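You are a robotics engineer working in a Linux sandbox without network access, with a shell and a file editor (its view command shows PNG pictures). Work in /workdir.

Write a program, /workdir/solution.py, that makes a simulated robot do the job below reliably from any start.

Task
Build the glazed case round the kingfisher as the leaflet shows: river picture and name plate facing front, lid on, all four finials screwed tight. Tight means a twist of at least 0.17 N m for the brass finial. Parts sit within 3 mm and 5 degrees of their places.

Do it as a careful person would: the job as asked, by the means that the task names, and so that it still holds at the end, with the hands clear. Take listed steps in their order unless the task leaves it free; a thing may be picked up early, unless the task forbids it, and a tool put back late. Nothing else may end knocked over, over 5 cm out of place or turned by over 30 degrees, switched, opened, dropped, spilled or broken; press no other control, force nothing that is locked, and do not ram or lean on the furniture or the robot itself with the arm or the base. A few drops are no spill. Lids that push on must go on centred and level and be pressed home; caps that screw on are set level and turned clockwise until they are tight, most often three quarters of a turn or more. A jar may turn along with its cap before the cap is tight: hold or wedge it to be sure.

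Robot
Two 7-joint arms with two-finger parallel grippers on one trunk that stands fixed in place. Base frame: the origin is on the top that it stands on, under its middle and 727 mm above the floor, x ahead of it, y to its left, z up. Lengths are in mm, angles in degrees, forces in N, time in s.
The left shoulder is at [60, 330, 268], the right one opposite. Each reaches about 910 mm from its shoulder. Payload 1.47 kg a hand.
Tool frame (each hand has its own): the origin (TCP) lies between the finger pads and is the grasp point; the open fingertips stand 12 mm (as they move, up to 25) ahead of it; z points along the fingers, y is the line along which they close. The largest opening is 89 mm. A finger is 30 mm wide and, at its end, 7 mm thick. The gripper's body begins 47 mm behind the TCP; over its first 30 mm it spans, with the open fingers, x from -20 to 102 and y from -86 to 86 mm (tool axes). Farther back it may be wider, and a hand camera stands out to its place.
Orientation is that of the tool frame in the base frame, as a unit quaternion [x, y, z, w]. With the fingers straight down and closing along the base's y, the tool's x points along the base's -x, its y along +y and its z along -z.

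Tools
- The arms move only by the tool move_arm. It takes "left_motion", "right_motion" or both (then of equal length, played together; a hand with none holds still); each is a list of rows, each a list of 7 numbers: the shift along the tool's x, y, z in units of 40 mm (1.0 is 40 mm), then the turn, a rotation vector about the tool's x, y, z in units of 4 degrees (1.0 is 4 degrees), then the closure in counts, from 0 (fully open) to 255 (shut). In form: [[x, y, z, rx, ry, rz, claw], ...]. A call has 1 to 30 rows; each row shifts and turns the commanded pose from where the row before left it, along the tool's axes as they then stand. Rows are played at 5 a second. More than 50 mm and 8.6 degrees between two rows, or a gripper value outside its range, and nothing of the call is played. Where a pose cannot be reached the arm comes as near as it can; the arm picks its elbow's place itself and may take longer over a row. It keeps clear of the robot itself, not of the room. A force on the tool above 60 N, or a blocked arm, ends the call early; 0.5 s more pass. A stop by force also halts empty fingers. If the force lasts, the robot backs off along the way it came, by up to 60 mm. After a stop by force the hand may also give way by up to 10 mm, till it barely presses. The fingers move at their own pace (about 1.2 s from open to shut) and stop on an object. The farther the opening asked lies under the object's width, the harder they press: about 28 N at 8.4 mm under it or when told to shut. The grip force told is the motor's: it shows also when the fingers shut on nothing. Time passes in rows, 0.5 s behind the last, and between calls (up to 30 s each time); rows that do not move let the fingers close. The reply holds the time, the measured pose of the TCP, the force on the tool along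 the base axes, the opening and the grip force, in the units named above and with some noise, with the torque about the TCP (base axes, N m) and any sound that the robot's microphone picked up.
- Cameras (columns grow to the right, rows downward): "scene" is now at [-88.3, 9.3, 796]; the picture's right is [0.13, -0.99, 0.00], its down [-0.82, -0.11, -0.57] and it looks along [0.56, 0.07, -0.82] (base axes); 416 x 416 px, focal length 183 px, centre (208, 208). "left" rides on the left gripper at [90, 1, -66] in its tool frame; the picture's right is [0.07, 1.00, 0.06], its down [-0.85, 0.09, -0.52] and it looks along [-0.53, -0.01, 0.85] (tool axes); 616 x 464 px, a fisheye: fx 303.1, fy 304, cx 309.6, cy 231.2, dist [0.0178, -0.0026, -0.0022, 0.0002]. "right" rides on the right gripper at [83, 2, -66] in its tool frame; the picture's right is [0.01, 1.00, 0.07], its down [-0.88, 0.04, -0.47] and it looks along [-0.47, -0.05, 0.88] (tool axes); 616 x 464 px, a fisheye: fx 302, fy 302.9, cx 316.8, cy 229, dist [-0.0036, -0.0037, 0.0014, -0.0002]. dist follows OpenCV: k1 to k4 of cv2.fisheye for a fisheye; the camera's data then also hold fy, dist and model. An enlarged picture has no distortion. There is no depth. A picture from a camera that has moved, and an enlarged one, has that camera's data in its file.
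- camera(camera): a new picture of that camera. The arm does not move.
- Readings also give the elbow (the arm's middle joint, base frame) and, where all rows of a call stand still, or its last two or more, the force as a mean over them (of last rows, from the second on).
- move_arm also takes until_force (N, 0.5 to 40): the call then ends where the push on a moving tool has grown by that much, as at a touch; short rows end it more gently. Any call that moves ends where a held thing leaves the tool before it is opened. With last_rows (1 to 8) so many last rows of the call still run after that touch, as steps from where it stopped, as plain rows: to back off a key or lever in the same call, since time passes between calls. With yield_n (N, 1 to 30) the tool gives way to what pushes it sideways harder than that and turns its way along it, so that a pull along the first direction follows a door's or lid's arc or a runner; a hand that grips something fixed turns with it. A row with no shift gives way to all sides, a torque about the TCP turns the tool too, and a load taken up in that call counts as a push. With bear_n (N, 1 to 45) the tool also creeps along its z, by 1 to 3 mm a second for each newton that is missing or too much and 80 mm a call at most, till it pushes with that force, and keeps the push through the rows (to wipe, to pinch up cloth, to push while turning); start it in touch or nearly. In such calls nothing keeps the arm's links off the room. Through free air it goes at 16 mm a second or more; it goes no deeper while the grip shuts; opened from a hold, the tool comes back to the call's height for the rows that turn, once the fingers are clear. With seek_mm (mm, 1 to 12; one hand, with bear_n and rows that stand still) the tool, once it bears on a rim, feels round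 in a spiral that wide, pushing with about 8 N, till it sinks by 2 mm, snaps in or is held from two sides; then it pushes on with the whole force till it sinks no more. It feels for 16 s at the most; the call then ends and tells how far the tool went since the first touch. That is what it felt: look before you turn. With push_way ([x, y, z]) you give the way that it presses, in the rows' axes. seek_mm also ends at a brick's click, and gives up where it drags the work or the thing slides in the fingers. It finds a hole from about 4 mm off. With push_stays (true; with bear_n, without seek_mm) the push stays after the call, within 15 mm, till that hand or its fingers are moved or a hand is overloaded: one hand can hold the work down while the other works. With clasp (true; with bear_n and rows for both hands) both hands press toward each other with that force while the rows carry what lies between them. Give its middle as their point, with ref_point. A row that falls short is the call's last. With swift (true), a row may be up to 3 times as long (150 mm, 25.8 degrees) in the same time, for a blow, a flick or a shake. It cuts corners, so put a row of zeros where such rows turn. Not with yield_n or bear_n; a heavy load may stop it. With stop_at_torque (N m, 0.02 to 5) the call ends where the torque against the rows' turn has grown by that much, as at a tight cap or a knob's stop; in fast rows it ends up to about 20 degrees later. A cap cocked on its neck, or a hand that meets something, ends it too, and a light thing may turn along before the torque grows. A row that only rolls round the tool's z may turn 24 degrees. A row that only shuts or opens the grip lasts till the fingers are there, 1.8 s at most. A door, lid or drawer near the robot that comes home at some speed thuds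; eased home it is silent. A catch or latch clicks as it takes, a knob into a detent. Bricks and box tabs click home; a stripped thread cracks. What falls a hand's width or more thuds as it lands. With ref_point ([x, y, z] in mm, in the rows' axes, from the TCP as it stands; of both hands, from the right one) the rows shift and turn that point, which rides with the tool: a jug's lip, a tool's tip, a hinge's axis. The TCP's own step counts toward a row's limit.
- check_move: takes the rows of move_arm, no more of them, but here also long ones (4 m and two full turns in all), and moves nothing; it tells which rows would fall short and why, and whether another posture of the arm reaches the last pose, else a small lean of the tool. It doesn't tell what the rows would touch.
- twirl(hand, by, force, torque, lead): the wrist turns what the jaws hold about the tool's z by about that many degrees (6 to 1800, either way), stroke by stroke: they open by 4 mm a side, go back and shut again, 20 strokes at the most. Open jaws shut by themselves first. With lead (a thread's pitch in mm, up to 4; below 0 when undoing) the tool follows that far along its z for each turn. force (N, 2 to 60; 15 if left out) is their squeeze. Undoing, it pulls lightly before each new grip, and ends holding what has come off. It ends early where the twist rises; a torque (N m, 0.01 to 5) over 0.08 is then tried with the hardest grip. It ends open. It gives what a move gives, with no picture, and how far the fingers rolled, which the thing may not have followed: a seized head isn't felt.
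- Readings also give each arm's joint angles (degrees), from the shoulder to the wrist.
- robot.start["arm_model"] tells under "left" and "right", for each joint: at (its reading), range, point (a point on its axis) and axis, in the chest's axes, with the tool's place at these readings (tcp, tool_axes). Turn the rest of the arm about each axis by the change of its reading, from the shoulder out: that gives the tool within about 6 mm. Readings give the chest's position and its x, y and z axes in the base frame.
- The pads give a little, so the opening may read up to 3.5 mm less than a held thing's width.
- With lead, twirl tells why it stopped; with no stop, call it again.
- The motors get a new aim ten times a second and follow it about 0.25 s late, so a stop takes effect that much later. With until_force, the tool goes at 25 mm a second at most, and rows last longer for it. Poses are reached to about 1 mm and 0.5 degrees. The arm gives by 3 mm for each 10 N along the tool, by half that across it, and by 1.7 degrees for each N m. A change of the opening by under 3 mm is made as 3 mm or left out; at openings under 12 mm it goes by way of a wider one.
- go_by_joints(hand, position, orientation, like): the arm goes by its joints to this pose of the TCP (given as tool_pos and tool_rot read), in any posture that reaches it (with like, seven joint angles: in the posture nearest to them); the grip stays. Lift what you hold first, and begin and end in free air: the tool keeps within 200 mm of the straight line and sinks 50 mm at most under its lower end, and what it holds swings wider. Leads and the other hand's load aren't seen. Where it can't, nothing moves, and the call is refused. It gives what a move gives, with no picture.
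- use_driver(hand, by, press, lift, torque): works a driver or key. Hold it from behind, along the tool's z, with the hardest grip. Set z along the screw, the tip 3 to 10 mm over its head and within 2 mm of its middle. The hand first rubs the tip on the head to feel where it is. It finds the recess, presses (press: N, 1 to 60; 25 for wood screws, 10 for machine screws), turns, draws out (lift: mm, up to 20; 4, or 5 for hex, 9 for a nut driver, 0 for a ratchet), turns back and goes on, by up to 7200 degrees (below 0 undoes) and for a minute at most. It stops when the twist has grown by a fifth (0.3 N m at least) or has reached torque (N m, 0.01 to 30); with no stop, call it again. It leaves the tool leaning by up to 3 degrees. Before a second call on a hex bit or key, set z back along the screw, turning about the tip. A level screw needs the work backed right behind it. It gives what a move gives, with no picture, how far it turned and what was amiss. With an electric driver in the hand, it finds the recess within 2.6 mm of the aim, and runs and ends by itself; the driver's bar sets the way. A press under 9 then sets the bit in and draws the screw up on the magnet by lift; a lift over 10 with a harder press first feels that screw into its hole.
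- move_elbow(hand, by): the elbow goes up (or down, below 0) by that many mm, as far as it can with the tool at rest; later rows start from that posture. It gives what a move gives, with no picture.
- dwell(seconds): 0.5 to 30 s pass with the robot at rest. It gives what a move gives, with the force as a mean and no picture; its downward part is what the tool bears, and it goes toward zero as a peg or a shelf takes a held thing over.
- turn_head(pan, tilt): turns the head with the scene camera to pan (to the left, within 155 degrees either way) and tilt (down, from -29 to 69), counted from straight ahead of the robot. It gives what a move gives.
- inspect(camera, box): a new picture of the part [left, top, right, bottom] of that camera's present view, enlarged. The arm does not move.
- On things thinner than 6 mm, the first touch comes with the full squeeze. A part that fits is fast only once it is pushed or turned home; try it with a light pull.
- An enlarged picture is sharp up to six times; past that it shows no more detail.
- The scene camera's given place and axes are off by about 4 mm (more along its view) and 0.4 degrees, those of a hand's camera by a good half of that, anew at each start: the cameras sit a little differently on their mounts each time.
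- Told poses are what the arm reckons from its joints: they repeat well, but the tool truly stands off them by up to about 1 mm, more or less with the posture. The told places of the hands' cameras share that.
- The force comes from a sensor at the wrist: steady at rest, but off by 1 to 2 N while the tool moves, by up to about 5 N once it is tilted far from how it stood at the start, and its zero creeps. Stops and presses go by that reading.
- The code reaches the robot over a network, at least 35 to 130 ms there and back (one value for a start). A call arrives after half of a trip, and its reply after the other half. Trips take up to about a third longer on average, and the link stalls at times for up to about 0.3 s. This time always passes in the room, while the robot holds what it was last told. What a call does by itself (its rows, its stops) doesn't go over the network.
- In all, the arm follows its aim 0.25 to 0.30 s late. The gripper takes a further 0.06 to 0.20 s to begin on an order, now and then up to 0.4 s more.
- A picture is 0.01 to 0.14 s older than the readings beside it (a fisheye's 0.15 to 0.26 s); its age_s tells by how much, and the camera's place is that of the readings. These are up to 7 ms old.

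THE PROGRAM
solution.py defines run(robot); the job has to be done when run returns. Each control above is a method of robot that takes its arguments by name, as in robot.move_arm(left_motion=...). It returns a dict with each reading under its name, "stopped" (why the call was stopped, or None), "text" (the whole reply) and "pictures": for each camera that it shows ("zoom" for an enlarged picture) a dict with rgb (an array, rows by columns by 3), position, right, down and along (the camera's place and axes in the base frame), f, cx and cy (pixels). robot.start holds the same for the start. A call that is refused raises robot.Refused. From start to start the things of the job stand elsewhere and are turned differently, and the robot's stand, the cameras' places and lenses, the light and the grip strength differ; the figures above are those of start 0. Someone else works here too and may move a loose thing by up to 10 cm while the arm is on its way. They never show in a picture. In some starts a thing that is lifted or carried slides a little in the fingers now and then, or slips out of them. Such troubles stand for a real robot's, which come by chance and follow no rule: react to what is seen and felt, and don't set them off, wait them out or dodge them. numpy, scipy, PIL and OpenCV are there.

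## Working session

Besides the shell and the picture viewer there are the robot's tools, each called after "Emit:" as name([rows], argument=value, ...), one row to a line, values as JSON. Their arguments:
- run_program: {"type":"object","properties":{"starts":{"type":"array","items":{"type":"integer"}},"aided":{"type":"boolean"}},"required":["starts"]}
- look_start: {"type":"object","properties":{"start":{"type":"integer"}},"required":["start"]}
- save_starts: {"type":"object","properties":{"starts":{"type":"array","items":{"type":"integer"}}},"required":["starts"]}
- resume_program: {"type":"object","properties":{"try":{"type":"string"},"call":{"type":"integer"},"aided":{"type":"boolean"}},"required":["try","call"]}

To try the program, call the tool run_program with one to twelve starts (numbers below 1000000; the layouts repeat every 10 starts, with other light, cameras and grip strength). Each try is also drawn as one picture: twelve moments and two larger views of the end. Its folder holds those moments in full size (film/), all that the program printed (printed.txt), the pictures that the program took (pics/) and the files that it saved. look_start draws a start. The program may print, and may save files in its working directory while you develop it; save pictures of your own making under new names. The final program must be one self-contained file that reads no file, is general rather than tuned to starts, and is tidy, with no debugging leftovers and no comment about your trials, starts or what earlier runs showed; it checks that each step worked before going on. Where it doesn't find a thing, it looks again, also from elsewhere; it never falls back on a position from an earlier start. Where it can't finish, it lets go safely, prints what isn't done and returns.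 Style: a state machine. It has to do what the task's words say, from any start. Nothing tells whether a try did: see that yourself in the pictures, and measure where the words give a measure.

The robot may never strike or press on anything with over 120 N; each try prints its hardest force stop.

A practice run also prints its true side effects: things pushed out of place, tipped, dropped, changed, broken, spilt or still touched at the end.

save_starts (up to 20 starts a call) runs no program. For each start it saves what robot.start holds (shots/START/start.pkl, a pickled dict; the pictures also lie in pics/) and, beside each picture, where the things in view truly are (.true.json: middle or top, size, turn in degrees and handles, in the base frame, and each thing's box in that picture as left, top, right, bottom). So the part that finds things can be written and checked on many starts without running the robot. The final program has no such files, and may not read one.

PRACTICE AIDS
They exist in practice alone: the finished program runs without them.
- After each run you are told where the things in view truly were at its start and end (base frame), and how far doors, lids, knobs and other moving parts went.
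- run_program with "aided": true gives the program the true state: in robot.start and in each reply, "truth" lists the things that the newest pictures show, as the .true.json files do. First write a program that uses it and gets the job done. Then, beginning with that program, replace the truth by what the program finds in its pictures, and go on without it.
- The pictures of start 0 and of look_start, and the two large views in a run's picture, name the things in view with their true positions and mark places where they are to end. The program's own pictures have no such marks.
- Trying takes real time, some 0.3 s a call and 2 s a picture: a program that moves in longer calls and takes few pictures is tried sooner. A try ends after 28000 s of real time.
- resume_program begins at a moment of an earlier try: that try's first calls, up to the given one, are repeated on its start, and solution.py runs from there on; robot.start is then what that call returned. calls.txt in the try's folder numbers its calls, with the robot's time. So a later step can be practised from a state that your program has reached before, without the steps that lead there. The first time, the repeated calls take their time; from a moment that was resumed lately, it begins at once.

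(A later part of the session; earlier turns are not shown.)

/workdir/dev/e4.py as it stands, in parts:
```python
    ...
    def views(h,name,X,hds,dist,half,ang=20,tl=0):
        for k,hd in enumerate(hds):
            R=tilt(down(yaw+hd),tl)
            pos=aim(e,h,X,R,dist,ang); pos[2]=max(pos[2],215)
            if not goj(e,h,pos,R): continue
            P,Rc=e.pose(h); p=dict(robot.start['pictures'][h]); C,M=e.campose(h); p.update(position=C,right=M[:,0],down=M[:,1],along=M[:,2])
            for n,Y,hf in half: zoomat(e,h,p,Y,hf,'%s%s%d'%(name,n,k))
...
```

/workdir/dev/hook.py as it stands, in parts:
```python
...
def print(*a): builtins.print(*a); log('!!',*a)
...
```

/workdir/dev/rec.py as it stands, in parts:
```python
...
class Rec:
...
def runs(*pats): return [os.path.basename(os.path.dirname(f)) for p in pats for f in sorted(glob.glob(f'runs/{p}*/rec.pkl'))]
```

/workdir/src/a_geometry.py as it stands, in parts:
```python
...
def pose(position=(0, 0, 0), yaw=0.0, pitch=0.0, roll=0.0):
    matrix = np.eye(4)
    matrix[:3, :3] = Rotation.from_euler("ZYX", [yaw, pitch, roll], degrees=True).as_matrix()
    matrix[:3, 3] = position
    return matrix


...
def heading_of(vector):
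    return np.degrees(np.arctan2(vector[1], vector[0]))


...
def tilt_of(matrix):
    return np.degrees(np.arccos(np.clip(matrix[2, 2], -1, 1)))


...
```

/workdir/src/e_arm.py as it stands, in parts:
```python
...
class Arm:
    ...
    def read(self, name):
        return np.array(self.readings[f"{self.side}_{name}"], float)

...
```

View /workdir/pics/m.png

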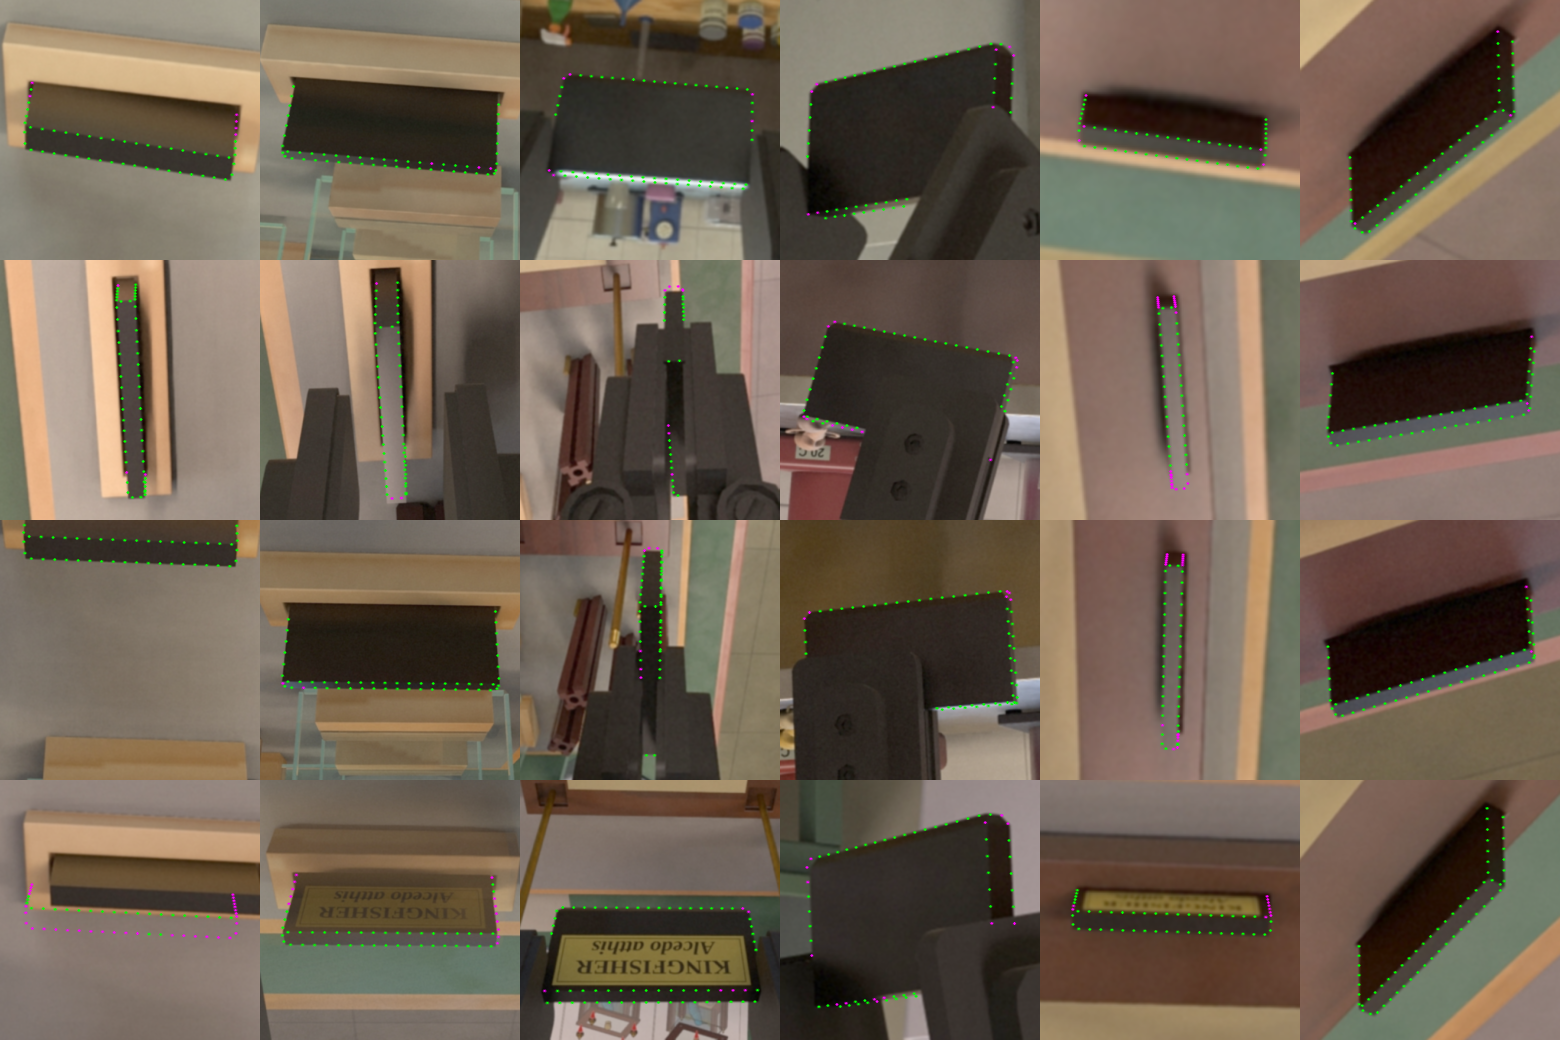

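```bash
cd /workdir && awk '/INSERT pillar/{p++} /CARRY/{if(p)exit} p' runs/019_start43/log.txt | cut -c1-110;  grep -A6 'INSERT pillar' runs/018_start41/log.txt | grep -E ' (4|8|16) (stop|$)' | cut -c1-110; awk '/INSERT kingf/{p=1} /RECOVER/{if(p)exit} p' runs/019_start52/log.txt | grep -E 'touch|fit|w \S+ (4|8|16) '| cut -c1-110; grep -E 'SCREW|twir|VERIFY fin|finial v.*' runs/019_start45/log.txt | awk '/SCREW/{p=1} p{print} /finial v/{p=0}' | cut -c1-170; cat > dev/t.py <<'E'
exec(open('dev/rec.py').read())
R=Rec('019_start43')
print([(c,t['centre'],t['yaw'],t['tilt']) for c,t in R.truth if 'pillar' in t['name'] and 80<t['centre'][2]<130][:3])
R=Rec('019_start45')
print([(c,t['centre'][:2],t['yaw']) for c,t in R.truth if 'plinth' in t['name']])
E
python dev/t.py
```

```text
INSERT pillar #258 t 347 real 475
    #259 l move P [ 81.2  50.2 305.8] F [ 0.3 -0.4 -0.4] w 21.1  
    #260 l move P [ 81.5  49.8 288.5] F [ 0.4  0.  -0.3] w 21.1 4 
    #261 l move P [ 81.4  49.4 175.9] F [ 0.  -0.1  0.4] w 21.1 8 stopped in row 5 (left hand): touch
    #262 l move P [ 81.5  49.3 175.6] F [ 0.3 -0.1 -0.2] w 21.1 16 stopped in row 1 (left hand): touch
!! insert: the pillar sticks 19 mm over its seat
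RECOVER pillar #262 t 357 real 493
    #263 l move P [ 80.7  50.  195.8] F [ 0.5  0.  -0.5] w 21.1  
    #268 r move P [ 81.3  49.7 284.2] F [-0.2  0.1 -0.2] w 21.3 4 
    #269 r move P [ 81.5  50.  151.3] F [-0.8 -0.8  3.9] w 21.3 8 
    #313 r move P [ 82.1 -50.  284.4] F [ 0.3  0.3 -0.2] w 21.3 4 
    #354 r move P [-81.1 -49.6 283.9] F [-0.2  0.  -0.5] w 21.3 4 
    #355 r move P [-80.3 -49.7 151.3] F [-0.6 -0.6  3.3] w 21.3 8 
    #392 r move P [-81.7  49.5 284.1] F [ 0.   0.3 -0.4] w 21.3 4 
    #393 r move P [-81.1  49.5 151.1] F [-0.3 -0.3  2.6] w 21.3 8 
    #276 l move P [  7.2  -1.1 115.5] F [-0.9  0.2  1. ] w 30.0 4 stopped in row 5 (left hand): touch
    #279 l move P [  8.5  -1.  115.7] F [-0.7  0.4  1.2] w 30.0 4 stopped in row 5 (left hand): touch
    #282 l move P [  6.   -0.6 115.9] F [-0.8  0.1  1. ] w 30.0 4 stopped in row 6 (left hand): touch
    #289 l move P [  7.5  -1.9 115.7] F [-0.5  0.4  1.3] w 30.0 4 stopped in row 5 (left hand): touch
    #296 l move P [  8.1   1.2 103.2] F [-1.4  0.2  0.5] w 30.0 4 
  fit52 plinth v[79, 80, 81] q 0.77 [-0.5 -0.2  0.5] [-0.  -0.2 -0. ]
  fit53 plinth v[79] q 0.83 [-0.5  0.1 -0. ] [-0.1 -0.2 -0. ]
  fit54 plinth v[80, 81] q 0.80 [-0.5 -0.5  0.9] [ 0.  -0.2  0.1]
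  fit55 kingfisher v[79, 80, 81] q 0.71 [ 1.1  0.7 -1.9] [ 0.9 -0.9  2.1]
SCREW finial #674 t 909 real 1361
    #677 l twir P [ 78.9  48.3 194.6] F [ 0.7 -0.2  0.8] w 35.1  fingers rolled: 720.0
    #678 l twir P [ 78.9  48.4 192.7] F [ 0.6 -0.4  0.9] w 35.1  fingers rolled: 720.0
    #679 l twir P [ 79.   48.8 191.3] F [ 0.8 -0.5  0.2] w 35.1  fingers rolled: 720.0
    #680 l twir P [ 79.2  48.6 189.8] F [ 0.5 -0.2  0.7] w 35.1  fingers rolled: 332.0 | stopped: the twist at the wrist rose to the torque asked for
VERIFY finial #683 t 1104 real 1921
  fit199 finial v[193, 194, 195] q 0.63 [0.1 0.2 1. ] [-0.3 -0.1  0. ]
SCREW finial #752 t 1218 real 2075
    #753 l twir P [ 78.6 -48.8 196.2] F [ 1.  -0.2  1.3] w 35.1  fingers rolled: 720.0
    #754 l twir P [ 79.5 -48.7 194.4] F [ 1.  -0.2  1.1] w 35.1  fingers rolled: 720.0
    #755 l twir P [ 79.2 -48.7 192.4] F [0.7 0.  1.3] w 35.1  fingers rolled: 720.0
    #756 l twir P [ 79.4 -48.2 190.8] F [ 0.6 -0.1  1.2] w 35.1  fingers rolled: 296.0 | stopped: the twist at the wrist rose to the torque asked for
VERIFY finial #759 t 1401 real 2492
  fit215 finial v[214, 215, 216] q 0.65 [ 0.2 -0.   1. ] [ 0.2  0.1 -0.1]
SCREW finial #799 t 1449 real 2566
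    #800 l twir P [-79.3 -48.7 195.1] F [ 1.2 -0.1  0.9] w 36.0  fingers rolled: 720.0
    #801 l twir P [-79.1 -48.5 193.5] F [1.1 0.  1.1] w 36.0  fingers rolled: 720.0
    #802 l twir P [-80.  -48.  191.5] F [ 0.6 -0.4  1.1] w 36.0  fingers rolled: 720.0
    #803 l twir P [-79.9 -48.  189.2] F [1.1 0.2 0.8] w 36.3  fingers rolled: 343.0 | stopped: the twist at the wrist rose to the torque asked for
VERIFY finial #806 t 1642 real 3003
  fit229 finial v[225, 226, 227] q 0.63 [-0.2 -0.1  1.3] [-0.5  0.4  0. ]
SCREW finial #860 t 1696 real 3107
    #864 l twir P [-79.2  48.  194.2] F [ 0.9 -0.2  1.2] w 35.1  fingers rolled: 720.0
    #865 l twir P [-79.8  48.6 192.9] F [ 1.1 -0.1  0.9] w 35.1  fingers rolled: 720.0
    #866 l twir P [-79.8  48.3 191.7] F [ 1.1 -0.4  0.8] w 35.1  fingers rolled: 720.0
    #867 l twir P [-79.8  48.2 190.4] F [ 1.5 -0.3  0.7] w 35.1  fingers rolled: 333.0 | stopped: the twist at the wrist rose to the torque asked for
VERIFY finial #870 t 1892 real 3580
  fit251 finial v[242, 243, 244] q 0.58 [-0.2 -0.4  1.7] [-0.4  0.2  0.1]
[(261, [483.0, 116.0, 95.0], -141.0, 0), (263, [482.0, 116.0, 115.0], -141.0, 0), (284, [482.0, 116.0, 95.0], -141.0, 0)]
[(1, [436.0, 48.0], 46.0), (677, [436.0, 49.0], 46.0), (755, [437.0, 49.0], 46.0), (803, [435.0, 49.0], 46.0), (842, [430.0, 50.0], 45.0), (865, [429.0, 50.0], 45.0)]
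```

```bash
cd /workdir && awk '/#83[0-9] /{p=1} /#864 /{exit} p' runs/019_start45/log.txt | grep -v plinth | cut -c1-120; cat > dev/t.py <<'E'
exec(open('dev/rec.py').read())
R=Rec('019_start43')
print([(c,t['centre'][2]) for c,t in R.truth if 'pillar' in t['name'] and t['centre'][2]>70][:30])
R=Rec('019_start45')
print([(c,t['centre'],t['tilt']) for c,t in R.truth if 'finial' in t['name'] and 836<c<865])
for n in runs('018','019'):
    R=Rec(n); o=[]
    for f in R.fits:
        if f['name']=='kingfisher':
            c=R.views[f['views'][-1][0]]['call']; t=[t for k,t in R.truth if t['name']=='kingfisher' and k<=c][-1]
            t=([x for i,_ in f['views'] for x in (lambda T:T['things'] if isinstance(T,dict) else T or [])(R.views[i]['truth']) if x['name']=='kingfisher']+[t])[0]
            d=pose(yaw=t['yaw'])[:3,:3].T@(f['Q'][:3,3]-t['centre'])/R.scale
            o.append('%s %.0f (%.1f %.1f %.1f) t%.1f/%d'%(f['state'][:2],(heading_of(f['Q'][:,0])-t['yaw']+180)%360-180,*d,tilt_of(f['Q']),t['tilt']))
    if o: print(n[-2:],' | '.join(o))
E
python dev/t.py; grep -E "move" runs/019_start43/log.txt | awk '/#24[0-9] /{p=1} /#287/{exit} p{gsub(/\[ */,"[");gsub(/\]/,""); printf "%s:%s ",$1,$7}'
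```

```text
    #832 l move P [-78.8  47.2 216.3] F [ 0.6 -0.1  0.8] w 23.1  
  fit239 finial v[233, 234, 235] q 0.54 [-0.2  0.1 -0.7] [ 0.1  0.2 -0. ]
    #837 l move P [-79.   47.  203.2] F [ 0.8 -0.1  0.5] w 23.1  
INSERT finial #837 t 1677 real 3057
    #838 l move P [-79.   47.  203.3] F [ 0.8 -0.2  0.6] w 23.1  
    #839 l move P [-78.9  47.3 196.7] F [ 0.8 -0.1  1.3] w 23.1 4 stopped in row 5 (left hand): touch
    #840 l move P [-78.9  47.3 196.7] F [ 0.9 -0.1  1.4] w 23.1 8 stopped in row 1 (left hand): touch
    #841 l move P [-78.9  47.3 196.7] F [-2.   2.9  9.3] w 23.1 16 
!! insert: the finial sticks 8 mm over its seat
RECOVER finial #841 t 1681 real 3069
    #842 l move P [-79.4  47.  213.1] F [ 0.8 -0.1  0.5] w 23.1  
CARRY finial #842 t 1683 real 3074
    #843 l move P [-79.3  47.5 289.9] F [1.  0.1 0.7] w 23.1  
ALIGN finial #845 t 1686 real 3081
  fit243 finial v[236, 237, 238] q 0.58 [ 0.8 -0.1 -0.3] [-0.   0.9  0. ]
    #851 l move P [-78.6  47.7 215.8] F [ 0.9 -0.1  0.9] w 23.1  
  fit247 finial v[239, 240, 241] q 0.53 [-0.8 -0.1 -0.2] [ 0.1  0.2 -0. ]
    #856 l move P [-79.1  46.7 203.9] F [1.  0.2 0.6] w 23.1  
INSERT finial #856 t 1692 real 3094
    #857 l move P [-79.   46.9 202.7] F [0.9 0.2 1.1] w 23.1  
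    #858 l move P [-79.   47.2 196.9] F [1.  0.1 1.5] w 23.1 4 stopped in row 5 (left hand): touch
    #859 l move P [-79.   47.2 196.9] F [0.9 0.  1.6] w 23.1 8 stopped in row 1 (left hand): touch
    #860 l move P [-79.   47.1 196.8] F [-4.5  3.6 10.3] w 23.1 16 
  height 7.4
SCREW finial #860 t 1696 real 3107
    #861 l move P [-79.   47.2 196.8] F [0.8 0.  1.3] w 35.1  
    #862 l move P [-78.3  48.2 196.6] F [ 0.9 -0.2  1.5] w 35.1  
    #863 l move P [-78.4  48.1 196.8] F [ 1.  -0.2  1.4] w 35.1  
[(244, 246.0), (245, 245.0), (253, 238.0), (258, 226.0), (259, 225.0), (260, 208.0), (261, 95.0), (263, 115.0), (264, 250.0), (274, 241.0), (279, 229.0), (280, 228.0), (281, 228.0), (282, 228.0), (283, 211.0), (284, 95.0), (286, 116.0), (287, 253.0), (288, 253.0), (295, 245.0), (300, 232.0), (301, 231.0), (302, 214.0), (304, 96.0), (305, 116.0), (306, 254.0), (307, 254.0), (309, 254.0), (314, 244.0), (320, 231.0)]
[(837, [340.0, 32.0, 194.0], 1), (839, [340.0, 32.0, 187.0], 0), (842, [340.0, 32.0, 204.0], 1), (842, [403.0, -35.0, 181.0], 0), (843, [340.0, 32.0, 281.0], 1), (851, [337.0, 33.0, 206.0], 2), (852, [337.0, 33.0, 207.0], 2), (856, [335.0, 34.0, 194.0], 2), (857, [335.0, 34.0, 193.0], 2), (858, [334.0, 35.0, 187.0], 0), (858, [402.0, -34.0, 181.0], 0), (864, [334.0, 34.0, 186.0], 0)]
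40 ap -1 (14.7 -1.5 -49.2) t0.7/0 | ap -1 (15.2 -1.2 -49.2) t0.7/0 | al 2 (16.3 1.9 -48.3) t1.8/1 | al 1 (15.0 0.6 -48.6) t0.3/1 | ve 2 (16.2 2.1 -49.5) t0.8/0
41 ap -1 (14.5 -1.0 -49.2) t0.4/0 | ap -1 (14.5 -0.6 -49.2) t0.4/0 | al 2 (14.2 -0.2 -48.5) t1.8/0 | al 4 (16.7 0.1 -48.3) t1.5/2 | ve 2 (15.1 0.8 -49.2) t0.5/0
49 ap -0 (14.9 -0.9 -49.7) t0.5/0 | ap -0 (15.3 -0.4 -49.7) t0.5/0 | al -2 (15.8 -1.1 -49.0) t1.9/0 | al 0 (13.5 0.6 -49.2) t0.2/2 | ve 0 (15.9 -0.9 -49.2) t0.9/0
43 ap 0 (15.0 -1.2 -49.2) t0.6/0 | ap -0 (15.3 -1.1 -49.2) t0.6/0 | al 1 (17.5 1.2 -48.8) t1.4/1 | al 1 (15.5 1.0 -49.5) t0.4/1 | ve 2 (16.2 1.4 -49.6) t0.8/0
45 ap -1 (15.9 0.2 -49.9) t0.1/0 | ap -1 (16.3 0.4 -49.9) t0.1/0 | al 2 (15.8 1.0 -49.2) t0.6/0 | al 2 (15.4 -0.0 -49.4) t0.2/1 | ve 2 (15.7 1.7 -50.0) t0.6/0
52 ap -2 (15.6 -0.3 -49.6) t0.4/0 | ap -2 (15.4 0.7 -49.6) t0.4/0 | al -3 (18.9 1.8 -48.5) t1.6/1 | al -1 (16.5 0.7 -49.9) t0.8/2 | ve -0 (17.3 1.7 -49.6) t1.2/0
#240:169. #241:119.5 #242:119.5 #243:144.8 #244:326.7 #253:319. #258:307.2 #259:305.8 #260:288.5 #261:175.9 #262:175.6 #263:195.8 #264:330.5 #274:321.5 #279:309.1 #280:307.9 #281:307.9 #282:307.9 #283:290.9 #284:175.5 #285:175.1 #286:195.7 
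```

```bash
cd /workdir && cat mk.sh && wc -l src/*.py dev/*.py && cat src/a_geometry.py src/b_kit.py
```

```text
#!/bin/bash
# mk.sh dev0 | dev1 | final
cat src/*.py > solution.py
[ "$1" = final ] || { echo "SCREW=${1#dev}" >> solution.py; cat dev/hook.py >> solution.py; }
python -c "import solution"
   192 src/a_geometry.py
    96 src/b_kit.py
   208 src/c_vision.py
   145 src/d_bench.py
   283 src/e_arm.py
    97 src/f_plan.py
   300 src/g_job.py
    32 dev/arm.py
    60 dev/base.py
    56 dev/cal0.py
    20 dev/data.py
    39 dev/e1.py
    32 dev/e2.py
    31 dev/e3.py
    27 dev/e4.py
    23 dev/e5.py
    35 dev/e6.py
    31 dev/e7.py
    14 dev/ed.py
    26 dev/find_test.py
    73 dev/hook.py
    41 dev/kin.py
    32 dev/lib.py
    19 dev/m1.py
    36 dev/m2.py
    14 dev/m3.py
    18 dev/m4.py
    11 dev/m5.py
    17 dev/m6.py
    18 dev/m7.py
    16 dev/m8.py
    63 dev/meas.py
    20 dev/plan_test.py
    23 dev/rec.py
    38 dev/shapes.py
    16 dev/sum.py
    14 dev/t.py
     4 dev/t2.py
    19 dev/tune.py
  2239 total
"""Build the glazed case round the kingfisher.

Every part has a solid model whose edges are fitted to pictures of the hand cameras. One hand
fetches a part and holds it over its place, the other looks on from the side, and the part is
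lowered by touch. Lengths are in mm, angles in degrees, poses are 4 x 4 matrices in the base frame.
"""
import collections
import contextlib
import itertools
from dataclasses import dataclass
from functools import cached_property, lru_cache

import cv2
import numpy as np
from scipy.optimize import least_squares
from scipy.spatial import ConvexHull
from scipy.spatial.transform import Rotation

# ---------------------------------------------------------------------------------- geometry

UP = np.array([0.0, 0.0, 1.0])


def pose(position=(0, 0, 0), yaw=0.0, pitch=0.0, roll=0.0):
    matrix = np.eye(4)
    matrix[:3, :3] = Rotation.from_euler("ZYX", [yaw, pitch, roll], degrees=True).as_matrix()
    matrix[:3, 3] = position
    return matrix


def twist(step):
    """The pose of a shift (first three numbers) and a rotation vector (last three)."""
    matrix = np.eye(4)
    matrix[:3, :3] = cv2.Rodrigues(np.radians(np.asarray(step[3:6], float)))[0]
    matrix[:3, 3] = step[:3]
    return matrix


def fingers_down(position, heading, lean=0.0):
    """A tool pose with the camera's side toward heading; the fingers lean that way by lean."""
    return pose(position, heading, -lean, 180)


def inverse(matrix):
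    return np.linalg.inv(matrix)


def apply(matrix, points):
    return np.asarray(points, float) @ matrix[:3, :3].T + matrix[:3, 3]


def shifted(matrix, shift):
    moved = matrix.copy()
    moved[:3, 3] += shift
    return moved


def at_height(matrix, z):
    return shifted(matrix, UP * (z - matrix[2, 3]))


def heading_of(vector):
    return np.degrees(np.arctan2(vector[1], vector[0]))


def direction(heading):
    return np.array([np.cos(np.radians(heading)), np.sin(np.radians(heading)), 0.0])


def length(vectors):
    return np.linalg.norm(vectors, axis=-1)


def unit(vectors):
    return vectors / np.maximum(length(vectors), 1e-9)[..., None]


def turn_between(a, b):
    """The rotation vector, in the axes of pose a, that turns it into pose b."""
    return Rotation.from_matrix(a[:3, :3].T @ b[:3, :3]).as_rotvec(degrees=True)


def tilt_of(matrix):
    return np.degrees(np.arccos(np.clip(matrix[2, 2], -1, 1)))


def box(half_x, half_y, bottom, top, at=(0, 0)):
    corners = itertools.product((-half_x, half_x), (-half_y, half_y), (bottom, top))
    return np.array(list(corners), float) + (*at, 0)


def lathe(*profile, at=(0, 0), sides=24):
    """The corners of a round solid, from (radius, height) pairs."""
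    ring = np.array([direction(360 * k / sides) for k in range(sides)])
    return np.vstack([ring * radius + (*at, z) for radius, z in profile])


def egg(centre, half, pitch=0.0):
    ball = lathe(*[direction(a)[:2] for a in range(-80, 81, 20)], sides=18)
    return apply(pose(centre, 0, pitch), ball * half)


def hull_edges(hull, spacing=3.0):
    """Samples of a convex solid's edges: rows of point, tangent and the two faces' normals."""
    rows = []
    for face, (corners, neighbours) in enumerate(zip(hull.simplices, hull.neighbors)):
        for opposite, other in enumerate(neighbours):
            normals = hull.equations[[face, other], :3]
            if other > face and normals[0] @ normals[1] < 0.9999:
                a, b = hull.points[np.delete(corners, opposite)]
                count = int(np.ceil(length(b - a) / spacing))
                rows += [[a + (b - a) * (k + 0.5) / count, b - a, *normals] for k in range(count)]
    rows = np.array(rows)
    rows[:, 1] = unit(rows[:, 1])
    return rows


def hull_planes(hull):
    return np.unique(hull.equations.round(5), axis=0)


def hull_skin(hull, spacing=6.0):
    """Points all over a convex solid's faces."""
    points = []
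    for a, b, c in hull.points[hull.simplices]:
        count = int(np.ceil(max(length(b - a), length(c - a), length(c - b)) / spacing))
        u, v = np.triu_indices(count + 1)
        points.append(a + np.outer(v - u, b - a) / count + np.outer(u, c - a) / count)
    points = np.vstack([hull.points] + points)
    return points[np.unique((2 * points / spacing).round(), axis=0, return_index=True)[1]]


def outside(planes, points):
    """How far the points lie outside each of the planes."""
    return points @ planes[:, :3].T + planes[:, 3]


class Shape:
    """A union of convex solids, with holes cut in; blurs are solids with no crisp outline."""

    def __init__(self, solids, cuts=(), blurs=(), scale=1.0, clear=False):
        self.solids, self.cuts, self.blurs = (
            [ConvexHull(np.asarray(points) * scale) for points in group] for group in (solids, cuts, blurs))
        self.clear = clear
        self.planes = [hull_planes(hull) for hull in self.solids + self.blurs]
        self.corners = np.vstack([hull.points for hull in self.solids + self.blurs])
        self.low, self.high = self.corners.min(0), self.corners.max(0)
        self.middle = (self.low + self.high) / 2

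    @cached_property
    def skin(self):
        return np.vstack([hull_skin(hull) for hull in self.solids + self.blurs])

    @cached_property
    def edges(self):
        edges = np.vstack([hull_edges(hull) for hull in self.solids])
        for cut in self.cuts:
            edges = edges[outside(hull_planes(cut), edges[:, 0]).max(1) > 0.01]
        for cut, planes in itertools.product(self.cuts, self.planes):
            rim = hull_edges(cut)
            gaps = outside(planes, rim[:, 0])
            rim[:, 2] = rim[:, 3] = planes[gaps.argmax(1), :3]
            on_one_face = (gaps.max(1) < 0.01) & ((gaps > -0.01).sum(1) == 1)
            edges = np.vstack([edges, rim[on_one_face]])
        return edges[self.gap(edges[:, 0]) > -0.05]

    def gap(self, points):
        """About how far the points lie from the shape; below zero inside it."""
        return np.min([outside(planes, points).max(1) for planes in self.planes], axis=0)

    def hides(self, points, eye, grow=-0.1):
        """Which of the points the shape, grown by so much, hides from the eye."""
        hidden = np.zeros(len(points), bool)
        for planes in self.planes:
            start, end = outside(planes, points) - grow, outside(planes, eye) - grow
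            if not self.clear and end.max() > 0:
                crossing = start / np.where(start == end, 1e-9, start - end)
                enter = np.where(start > end, crossing, 0).max(1)
                leave = np.where(start < end, crossing, 1).min(1)
                hidden |= np.maximum(enter, 0) < np.minimum(leave, 1)
        return hidden

    def outline(self, eye):
        """Points and tangents of the edges that show from the eye."""
        facing = ((eye - self.edges[:, :1]) * self.edges[:, 2:]).sum(2) > 0
        bend = (self.edges[:, 2] * self.edges[:, 3]).sum(1)
        crisp = (bend < 0.75) & (not self.clear) | (bend > 0.9999)
        edges = self.edges[(facing[:, 0] != facing[:, 1]) | (facing[:, 0] & crisp)]
        edges = edges[~self.hides(edges[:, 0], eye)]
        return edges[:, 0], edges[:, 1]



# ---------------------------------------------------------------------------------- the kit
# Sizes are those of a kit of scale 1. The case's frame lies on the tray under the middle of the
# sand; its front, with the slot for the name plate, is toward -y.

RODS = [(85, 52), (85, -52), (-85, -52), (-85, 52)]
WOOD, SAND, PILLAR_TOP, ROD_TIP = 37.4, 38.0, 168.4, 185.6
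ROUND = 10          # the step in which turns of a round part are tried
USUAL_SCALE = 0.95
FINGERTIP = 24.5    # ahead of the TCP
TIGHT = 0.21        # N m


@dataclass(eq=False)
class Kind:
    """A sort of part. Its origin is the middle of the face that it is seated on."""
    name: str
    shape: Shape
    symmetry: int                   # the smallest turn about z that leaves it the same
    tints: dict                     # the colours of its body or its faces, as View.tints tells them
    rest: float = 0.0               # its origin's height over the tray, as laid out
    stand: Shape = None             # the holder that it is laid out on
    seats: list = ()                # its places, in the case's frame
    entry: float = 0.0              # how high over its seat it first meets the case
    thread: float = 0.0             # how much of that way is made by screwing
    grasps: list = ()               # pairs of a tool pose in its own frame and the width between the fingers
    wobble: tuple = (0.5, 4, 0.5)   # how far it may turn in the fingers, about the tool's axes
    slack: float = 0.2              # how far the true thing may differ from its shape


def plinth_shape(scale):
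    rods = [lathe((3, 33), (3, ROD_TIP - 1.6), (2, ROD_TIP), at=rod, sides=16) for rod in RODS]
    holes = [lathe((3.4, 30), (3.4, SAND), at=(-42, -12)), lathe((4.4, 30), (4.4, SAND), at=(54, 22)),
             box(6.9, 6.9, 30, SAND, (12, 0)), box(28.9, 3.3, 30, WOOD, (0, -77.1))]
    holes += [box(11.9, 11.9, 33, WOOD, rod) for rod in RODS]
    return Shape([box(108, 80, 8, WOOD, (0, -8)), box(71, 45, WOOD - 0.1, SAND)] + rods, holes, scale=scale)


def part_kinds(scale):
    """The parts, in the leaflet's order."""

    def shape(*solids, **more):
        return Shape(solids, scale=scale, **more)

    def kind(name, form, symmetry, seats, rest, entry, **more):
        seats = [pose(np.array(seat[:3]) * scale, *seat[3:]) for seat in seats]
        return Kind(name, form, symmetry, seats=seats, rest=rest * scale, entry=entry * scale, **more)

    def grasps(width, height, most=24, spins=(0,), offsets=(0,)):
        """With the fingertips at that height of the part; fingers that lean, up to most, rock on their corners."""
        return [(fingers_down((x * scale, 0, height * scale + abs(lean) / 10), spin, lean)
                 @ pose((6 * np.sign(lean), 0, -FINGERTIP)), width * scale)
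                for lean in sorted(range(-most, most + 1, 12), key=abs) for spin in spins for x in offsets]

    def pane(name, half, seats, **paint):
        form = shape(box(half, 1.5, 0, 129.5), cuts=[box(half - 1.8, 1.5, 0, 127.7)], clear=not paint)
        return kind(name, form, 360 if paint else 180, seats, 5.4, PILLAR_TOP - WOOD,
                    tints=paint or dict(top=(-0.17, -0.03)), stand=shape(box(35, 14, 0, 23)),
                    grasps=grasps(3, 99, spins=(0, 180) if paint else (0,)))

    pebble = shape(lathe((14, 0), (17.3, 3), (17.8, 8), (16.5, 14), (11, 19.5), (3, 21.8)),
                   lathe((1.7, -9), (3, -4), (3, 0), sides=12), cuts=[lathe((0.6, 21), (0.6, 21.8), sides=16)])
    reed = shape(lathe((7.1, 0), (7.4, 3), (7.4, 18.5), (6, 22)), lathe((2.2, -9), (4, -4), (4, 0), sides=12),
                 blurs=[lathe((5.5, 22), (5.5, 91), sides=8)])
    beak = [(-29, 3.8, 98.8), (-29, -3.8, 98.8), (-29, 0, 94.8), (-29, 0, 102.8), (-54, 0, 93.5)]
    bird = shape(lathe((13.2, 0), (11, 29.5)), box(6.2, 6.2, -14, 0), egg((-16.5, 0, 98.8), (15.2, 12.5, 13.3)), beak,
                 blurs=[egg((0, 0, 57), (19, 16, 42), -22)])
    groove = [box(2.1, 2.1, 0, 131, (8.9, 0)), box(2.1, 3.5, 134.995, 135, (8.9, 0))]
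    grooves = [apply(pose(yaw=90 * k), cut) for k in range(4) for cut in groove]
    pillar = shape(np.r_[box(11, 11, 1, 134), box(10, 10, 0, 135)], cuts=[lathe((3.8, 0), (3.8, 135))] + grooves)
    lid = shape(box(100, 67, 0, 6.7), lathe((11.9, 16.5), (11.9, 27.5), (9, 31), (0, 33)),
                cuts=[box(70, 41, 0, 6.7)] + [lathe((4, 0), (4, 6.7), at=rod) for rod in RODS])
    finial = shape(lathe((8.5, 0), (8.5, 3)), lathe((12.4, 3), (12.4, 12), sides=36),
                   lathe((7.8, 12), (4.6, 15.5), sides=16), lathe((4.6, 15.5), (6.5, 19), (0, 30), sides=16))
    return [
        kind("name plate", shape(box(28.1, 2.5, 0, 29)), 360, [(0, -77.1, 29.2)], 5, 8.2,
             tints=dict(front=(0.2, -0.45), back=(0.2, -0.1)), stand=shape(box(36, 11, 0, 12)), wobble=(1, 4, 1.5),
             grasps=grasps(5, 15, 12, (0, 180), (0, 12, -12)) + grasps(56.2, 13, 36, (90, -90))),
        kind("pebble", pebble, ROUND, [(-42, -12, SAND)], 14, 9, tints=dict(body=(-0.02, 0.03)), slack=0.7,
             stand=shape(box(12, 12, 0, 14)), grasps=grasps(35.5, 2.5, 12), wobble=(1.5, 2, 0.1)),
        kind("reed tuft", reed, ROUND, [(54, 22, SAND)], 14, 9, tints=dict(body=(-0.14, -0.44)),
             stand=shape(box(12, 12, 0, 14)), grasps=grasps(14.8, 22)),
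        kind("kingfisher", bird, 360, [(12, 0, SAND)], 17.6, 14, tints=dict(body=(-0.55, 0.2)), slack=0.5,
             stand=shape(box(20, 20, 0, 17.6)), grasps=grasps(32.3, 48, 12, (0, 180), (-3,)), wobble=(1, 4, 4)),
        kind("pillar", pillar, 90, [(*rod, 33.4) for rod in RODS], 0, ROD_TIP - 33.4,
             tints=dict(body=(0.21, -0.08)), grasps=grasps(22, 100)),
        pane("backdrop", 77.3, [(0, 52, WOOD)], front=(-0.2, 0.17), back=(0.12, -0.2), top=(0.06, -0.11)),
        pane("wide pane", 77.3, [(0, -52, WOOD)]),
        pane("narrow pane", 44.3, [(85, 0, WOOD, 90), (-85, 0, WOOD, 90)]),
        kind("lid", lid, 180, [(0, 0, PILLAR_TOP)], 8, ROD_TIP - PILLAR_TOP, tints={}, wobble=(1, 3, 2),
             stand=shape(*[box(5, 40, 0, 8, (x, 0)) for x in (-50, 50)]),
             grasps=grasps(23.8, 14, spins=range(0, 180, 15))),
        kind("finial", finial, ROUND, [(*rod, 175.4) for rod in RODS], 0, ROD_TIP - 175.4, slack=0.3, thread=6.1,
             tints=dict(body=(0.15, -0.5)), grasps=grasps(25.5, 2.7), wobble=(0.5, 1.5, 0.1)),
    ]
```

```bash
cd /workdir && cat src/c_vision.py
```

```text
# ---------------------------------------------------------------------------------- pictures

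class View:
    """An enlarged picture, with its camera's pose and the (shape, pose) of what stands in its way."""

    def __init__(self, picture, camera, screens=(), grey=(0, 0), source="scene"):
        self.camera, self.screens, self.grey, self.source = camera, list(screens), grey, source
        self.focal = picture["f"]
        self.centre = np.array([picture["cx"], picture["cy"]])
        self.image = cv2.GaussianBlur((np.asarray(picture["rgb"], np.float32) / 255) ** 0.7, (0, 0), 0.9)
        self.size = np.array(self.image.shape[1::-1])
        self.slopes = [cv2.Sobel(self.image, -1, *order, scale=1 / 8) for order in ((1, 0), (0, 1))]
        self.grain = max(3 * np.median(length(self.slopes[0][::4, ::4])), 0.004)

    @property
    def eye(self):
        return self.camera[:3, 3]

    def move(self, motion):
        self.camera = motion @ self.camera
        self.screens = [(shape, motion @ place) for shape, place in self.screens]

    def project(self, points):
        local = (points - self.eye) @ self.camera[:3, :3]
        return self.centre + self.focal * local[..., :2] / np.maximum(local[..., 2:], 1.0)

    def covers(self, pixels):
        return ((pixels > 3) & (pixels < self.size - 4)).all(-1)

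    def tints(self, points, screens=()):
        """At those points that show: the logarithms of red and of blue over green, less those of grey."""
        columns, rows = self.project(points[self.shows(points, screens)]).round().astype(int).T
        levels = np.log(self.image[rows, columns] + 0.01)
        return levels[:, ::2] - levels[:, 1:2] - self.grey

    def shows(self, points, screens=()):
        """Which points lie in the picture and behind neither a hand nor a (shape, pose) of screens."""
        shown = self.covers(self.project(points))
        for shape, place in self.screens + list(screens):
            back = inverse(place)
            shown[shown] = ~shape.hides(apply(back, points[shown]), apply(back, self.eye), 0.6)
        return shown


def sample(image, pixels):
    return cv2.remap(image, pixels.astype(np.float32), None, cv2.INTER_LINEAR)


class Track:
    """The edges that a picture shows near the outline that a shape is expected to have in it."""

    PEAKS = 6

    def __init__(self, view, shape, place, reach, screens):
        self.view = view
        points, tangents = shape.outline(apply(inverse(place), view.eye))
        world = apply(place, points)
        pixels = view.project(world)
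        along = view.project(apply(place, points + tangents)) - pixels
        zoom = view.focal / np.maximum((world - view.eye) @ view.camera[:3, 2], 1.0)
        keep = view.shows(world, screens) & (length(along) > 0.15 * zoom)
        self.points, self.pixels, self.zoom = points[keep], pixels[keep], zoom[keep]
        along = unit(along[keep])
        self.normals = along[:, ::-1] * (-1, 1)
        self.offsets = self.weights = np.zeros((0, self.PEAKS))
        if keep.any():
            self.scan(along, int(np.clip(reach * np.median(self.zoom), self.PEAKS, 90)))

    def scan(self, along, span):
        """Keep the strongest edges across the outline: their offsets in mm, and weights up to 1."""
        steps = np.arange(-span, span + 1)
        normals, along = self.normals[:, None], along[:, None]
        lines = self.pixels[:, None] + steps[:, None] * normals
        dx, dy = (sum(sample(slope, lines + k * along) for k in (-2, 0, 2)) / 3 for slope in self.view.slopes)
        across = length(dx * normals[..., :1] + dy * normals[..., 1:])
        askew = length(dx * along[..., :1] + dy * along[..., 1:])[:, 1:-1]
        before, here, after = across[:, :-2], across[:, 1:-1], across[:, 2:]
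        peak = (here > before) & (here >= after)
        between = peak * (after - before) / np.maximum(4 * here - 2 * before - 2 * after, 1e-9)
        weights = peak * here ** 2 / (here ** 2 + 6 * askew ** 2 + 1e-12) * here / (here + self.view.grain)
        weights *= here > 0.5 * self.view.grain
        best = np.argsort(-weights, axis=1)[:, :self.PEAKS]
        self.weights = np.take_along_axis(weights, best, 1)
        self.offsets = np.take_along_axis(steps[1:-1] + between, best, 1) / self.zoom[:, None]

    def motion(self, place):
        """How far, in mm, each piece of the outline moves sideways when the shape goes to place."""
        return ((self.view.project(apply(place, self.points)) - self.pixels) * self.normals).sum(1) / self.zoom


def align(views, shape, model, spread, reach, screens=(), slack=0.2):
    """Find the numbers x for which the shape, at model(x, view), lies on the edges of all views.

    spread tells how far each number may be from zero, slack how far the true thing may differ
    from its shape. Returns x and the support: the share of the outline that was found in the
    pictures, or NaN if hardly any of it is in view.
    """
    spread = np.asarray(spread, float)
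    x, support = np.zeros(len(spread)), 0.0
    guesses = np.random.default_rng(0).uniform(-1, 1, (600, len(x)))
    for span in (reach, 1.0 + slack):
        tracks = [Track(view, shape, model(x * spread, view), span, screens) for view in views]
        offsets = np.vstack([track.offsets for track in tracks])
        weights = np.vstack([track.weights for track in tracks])
        if len(offsets) < 12:
            return x * spread, np.nan
        sharpest = np.hypot(slack, 0.6 / np.concatenate([track.zoom for track in tracks]))[:, None]
        jacobian = np.transpose([
            np.concatenate([track.motion(model((x + step) * spread, track.view)) for track in tracks]) / 0.01
            for step in 0.01 * np.eye(len(x))])

        def settle(step, blur):
            while True:
                width = np.hypot(blur, sharpest)
                misses = offsets - (jacobian @ step)[:, None]
                pull = weights * np.exp(-0.5 * (misses / width) ** 2)
                if blur < 0.01:
                    return np.minimum(pull.max(1) / 0.6, 1).mean(), step
                pull /= (pull.sum(1, keepdims=True) + 0.2) * (2 * width) ** 2
                stiffness = jacobian.T * pull.sum(1) @ jacobian + np.eye(len(x))
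                step = step + np.linalg.solve(stiffness, jacobian.T @ (pull * misses).sum(1) - x - step)
                blur *= 0.75

        results = [settle(np.zeros(len(x)), blur) for blur in (span / 2, 0.3)]
        if span > 2:
            few = slice(None, None, 1 + len(offsets) // 250)
            misses = offsets[few] - (guesses @ jacobian[few].T)[..., None]
            scores = (weights[few] / (1 + (5 * misses / span) ** 2)).max(2).sum(1)
            results += [settle(guesses[k], span / 5) for k in np.argsort(-scores)[:4]]
        support, step = max(results, key=lambda result: result[0] - 0.005 * length(x + result[1]) ** 2)
        x = x + step
    return x * spread, support


def refine(views, shape, place, spread, reach, screens=(), slack=0.2, pivot=None):
    """Fit a pose that may be off by spread (three shifts, three turns) in the frame of pivot."""
    pivot = pose(apply(place, shape.middle)) if pivot is None else pivot
    inner = inverse(pivot) @ place
    x, support = align(views, shape, lambda x, _: pivot @ twist(x) @ inner, spread, reach, screens, slack)
    return pivot @ twist(x) @ inner, support


def calibrate(views, shape, rough):
    """From views of one camera round a shape: the camera's correction, the shape's pose and relative size."""
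    spread = np.array([2, 2, 4, 0.3, 0.3, 0.3, 10, 10, 10, 0.15, 0.15, 3, 0.03])
    fits = [(view, *refine([view], shape, rough, (7, 7, 12, 0.5, 0.5, 2), 10)) for view in views]
    fits = [(view, inverse(view.camera) @ place @ pose(shape.middle)) for view, place, support in fits if support > 0.6]
    if len(fits) < 4:
        return None

    def misses(x):
        rows, x = [x], x * spread
        middle = rough @ twist(x[6:12]) @ pose(shape.middle * (1 + x[12]))
        for view, seen in fits:
            expected = inverse(view.camera @ twist(x[:6])) @ middle
            rows += [(expected[:3, 3] - seen[:3, 3] * (1 + x[12])) / 0.4, turn_between(seen, expected) / 0.08]
        return np.concatenate(rows)

    x = least_squares(misses, np.zeros(len(spread)), loss="soft_l1", f_scale=2).x * spread
    return twist(x[:6]), rough @ twist(x[6:12]), 1 + x[12]



class Relief:
    """Where the views agree on level edges, by height and direction, over a square of the tray."""

    def __init__(self, views, middle, half, cell=1.25):
        self.views, self.middle, self.cell, self.layers = views, middle, cell, {}
        steps = np.arange(-half, half, cell)
        self.grid = apply(middle, np.dstack(np.meshgrid(steps, steps, [0])))

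    def layer(self, height):
        """The strength of edges across each of eight directions."""
        if height not in self.layers:
            angles = np.arange(8, dtype=np.float32) * np.pi / 8
            mix = np.array([np.cos(angles) ** 2, np.sin(2 * angles), np.sin(angles) ** 2])
            total, seen = 0, 0
            for view in self.views:
                pixels = view.project(self.grid + UP * height)
                dx, dy = (cv2.Sobel(sample(view.image, pixels), -1, *order, scale=1 / 8) for order in ((1, 0), (0, 1)))
                across = np.abs(np.dstack([(dx * dx).sum(2), (dx * dy).sum(2), (dy * dy).sum(2)]) @ mix) + 1e-9
                strength = across / (across + 5 * np.roll(across, 4, 2)) / (1 + view.grain / np.sqrt(across))
                covered = cv2.erode(view.covers(pixels).astype(np.float32), None)[..., None]
                total, seen = total + covered * cv2.dilate(strength, None), seen + covered
            self.layers[height] = np.moveaxis(total / np.maximum(seen, 0.75 * len(self.views)), 2, 0).copy()
        return self.layers[height]

    def search(self, shape, posture, symmetry, count):
        """The likeliest poses of a shape that lies on the tray in that posture, turned any way."""
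        points, tangents = shape.outline(apply(inverse(posture), 1e4 * UP))
        points, tangents = apply(posture, points), tangents @ posture[:3, :3].T
        keep = np.unique((points / (2 * self.cell)).round(), axis=0, return_index=True)[1]
        keep = np.random.default_rng(0).permutation(keep[np.abs(tangents[keep, 2]) < 0.5])[:60]
        points, across = points[keep], heading_of(tangents[keep].T) + 90
        radius, size = int(length(points[:, :2]).max() / self.cell) + 2, len(self.grid)
        best, yaws = np.zeros((2, size, size), np.float32)
        for yaw in np.arange(0, symmetry, min(90 / radius, ROUND)):
            votes = np.zeros((size + 2 * radius,) * 2, np.float32)
            for (x, y, z), angle in zip(apply(pose(yaw=yaw), points), across + yaw):
                row, column = radius - round(y / self.cell), radius - round(x / self.cell)
                votes[row:row + size, column:column + size] += self.layer(3 * round(z / 3))[round(angle / 22.5) % 8]
            votes = cv2.blur(votes[radius:-radius, radius:-radius], (3, 3))
            yaws[votes > best] = yaw
            best = np.maximum(best, votes)
        peaks = np.argwhere((best == cv2.dilate(best, np.ones((11, 11)))) & (best > 0.15 * len(points)))
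        peaks = sorted(map(tuple, peaks), key=lambda peak: -best[peak])[:count]
        return [pose(self.grid[peak], heading_of(self.middle[:, 0]) + yaws[peak]) @ posture for peak in peaks]
```

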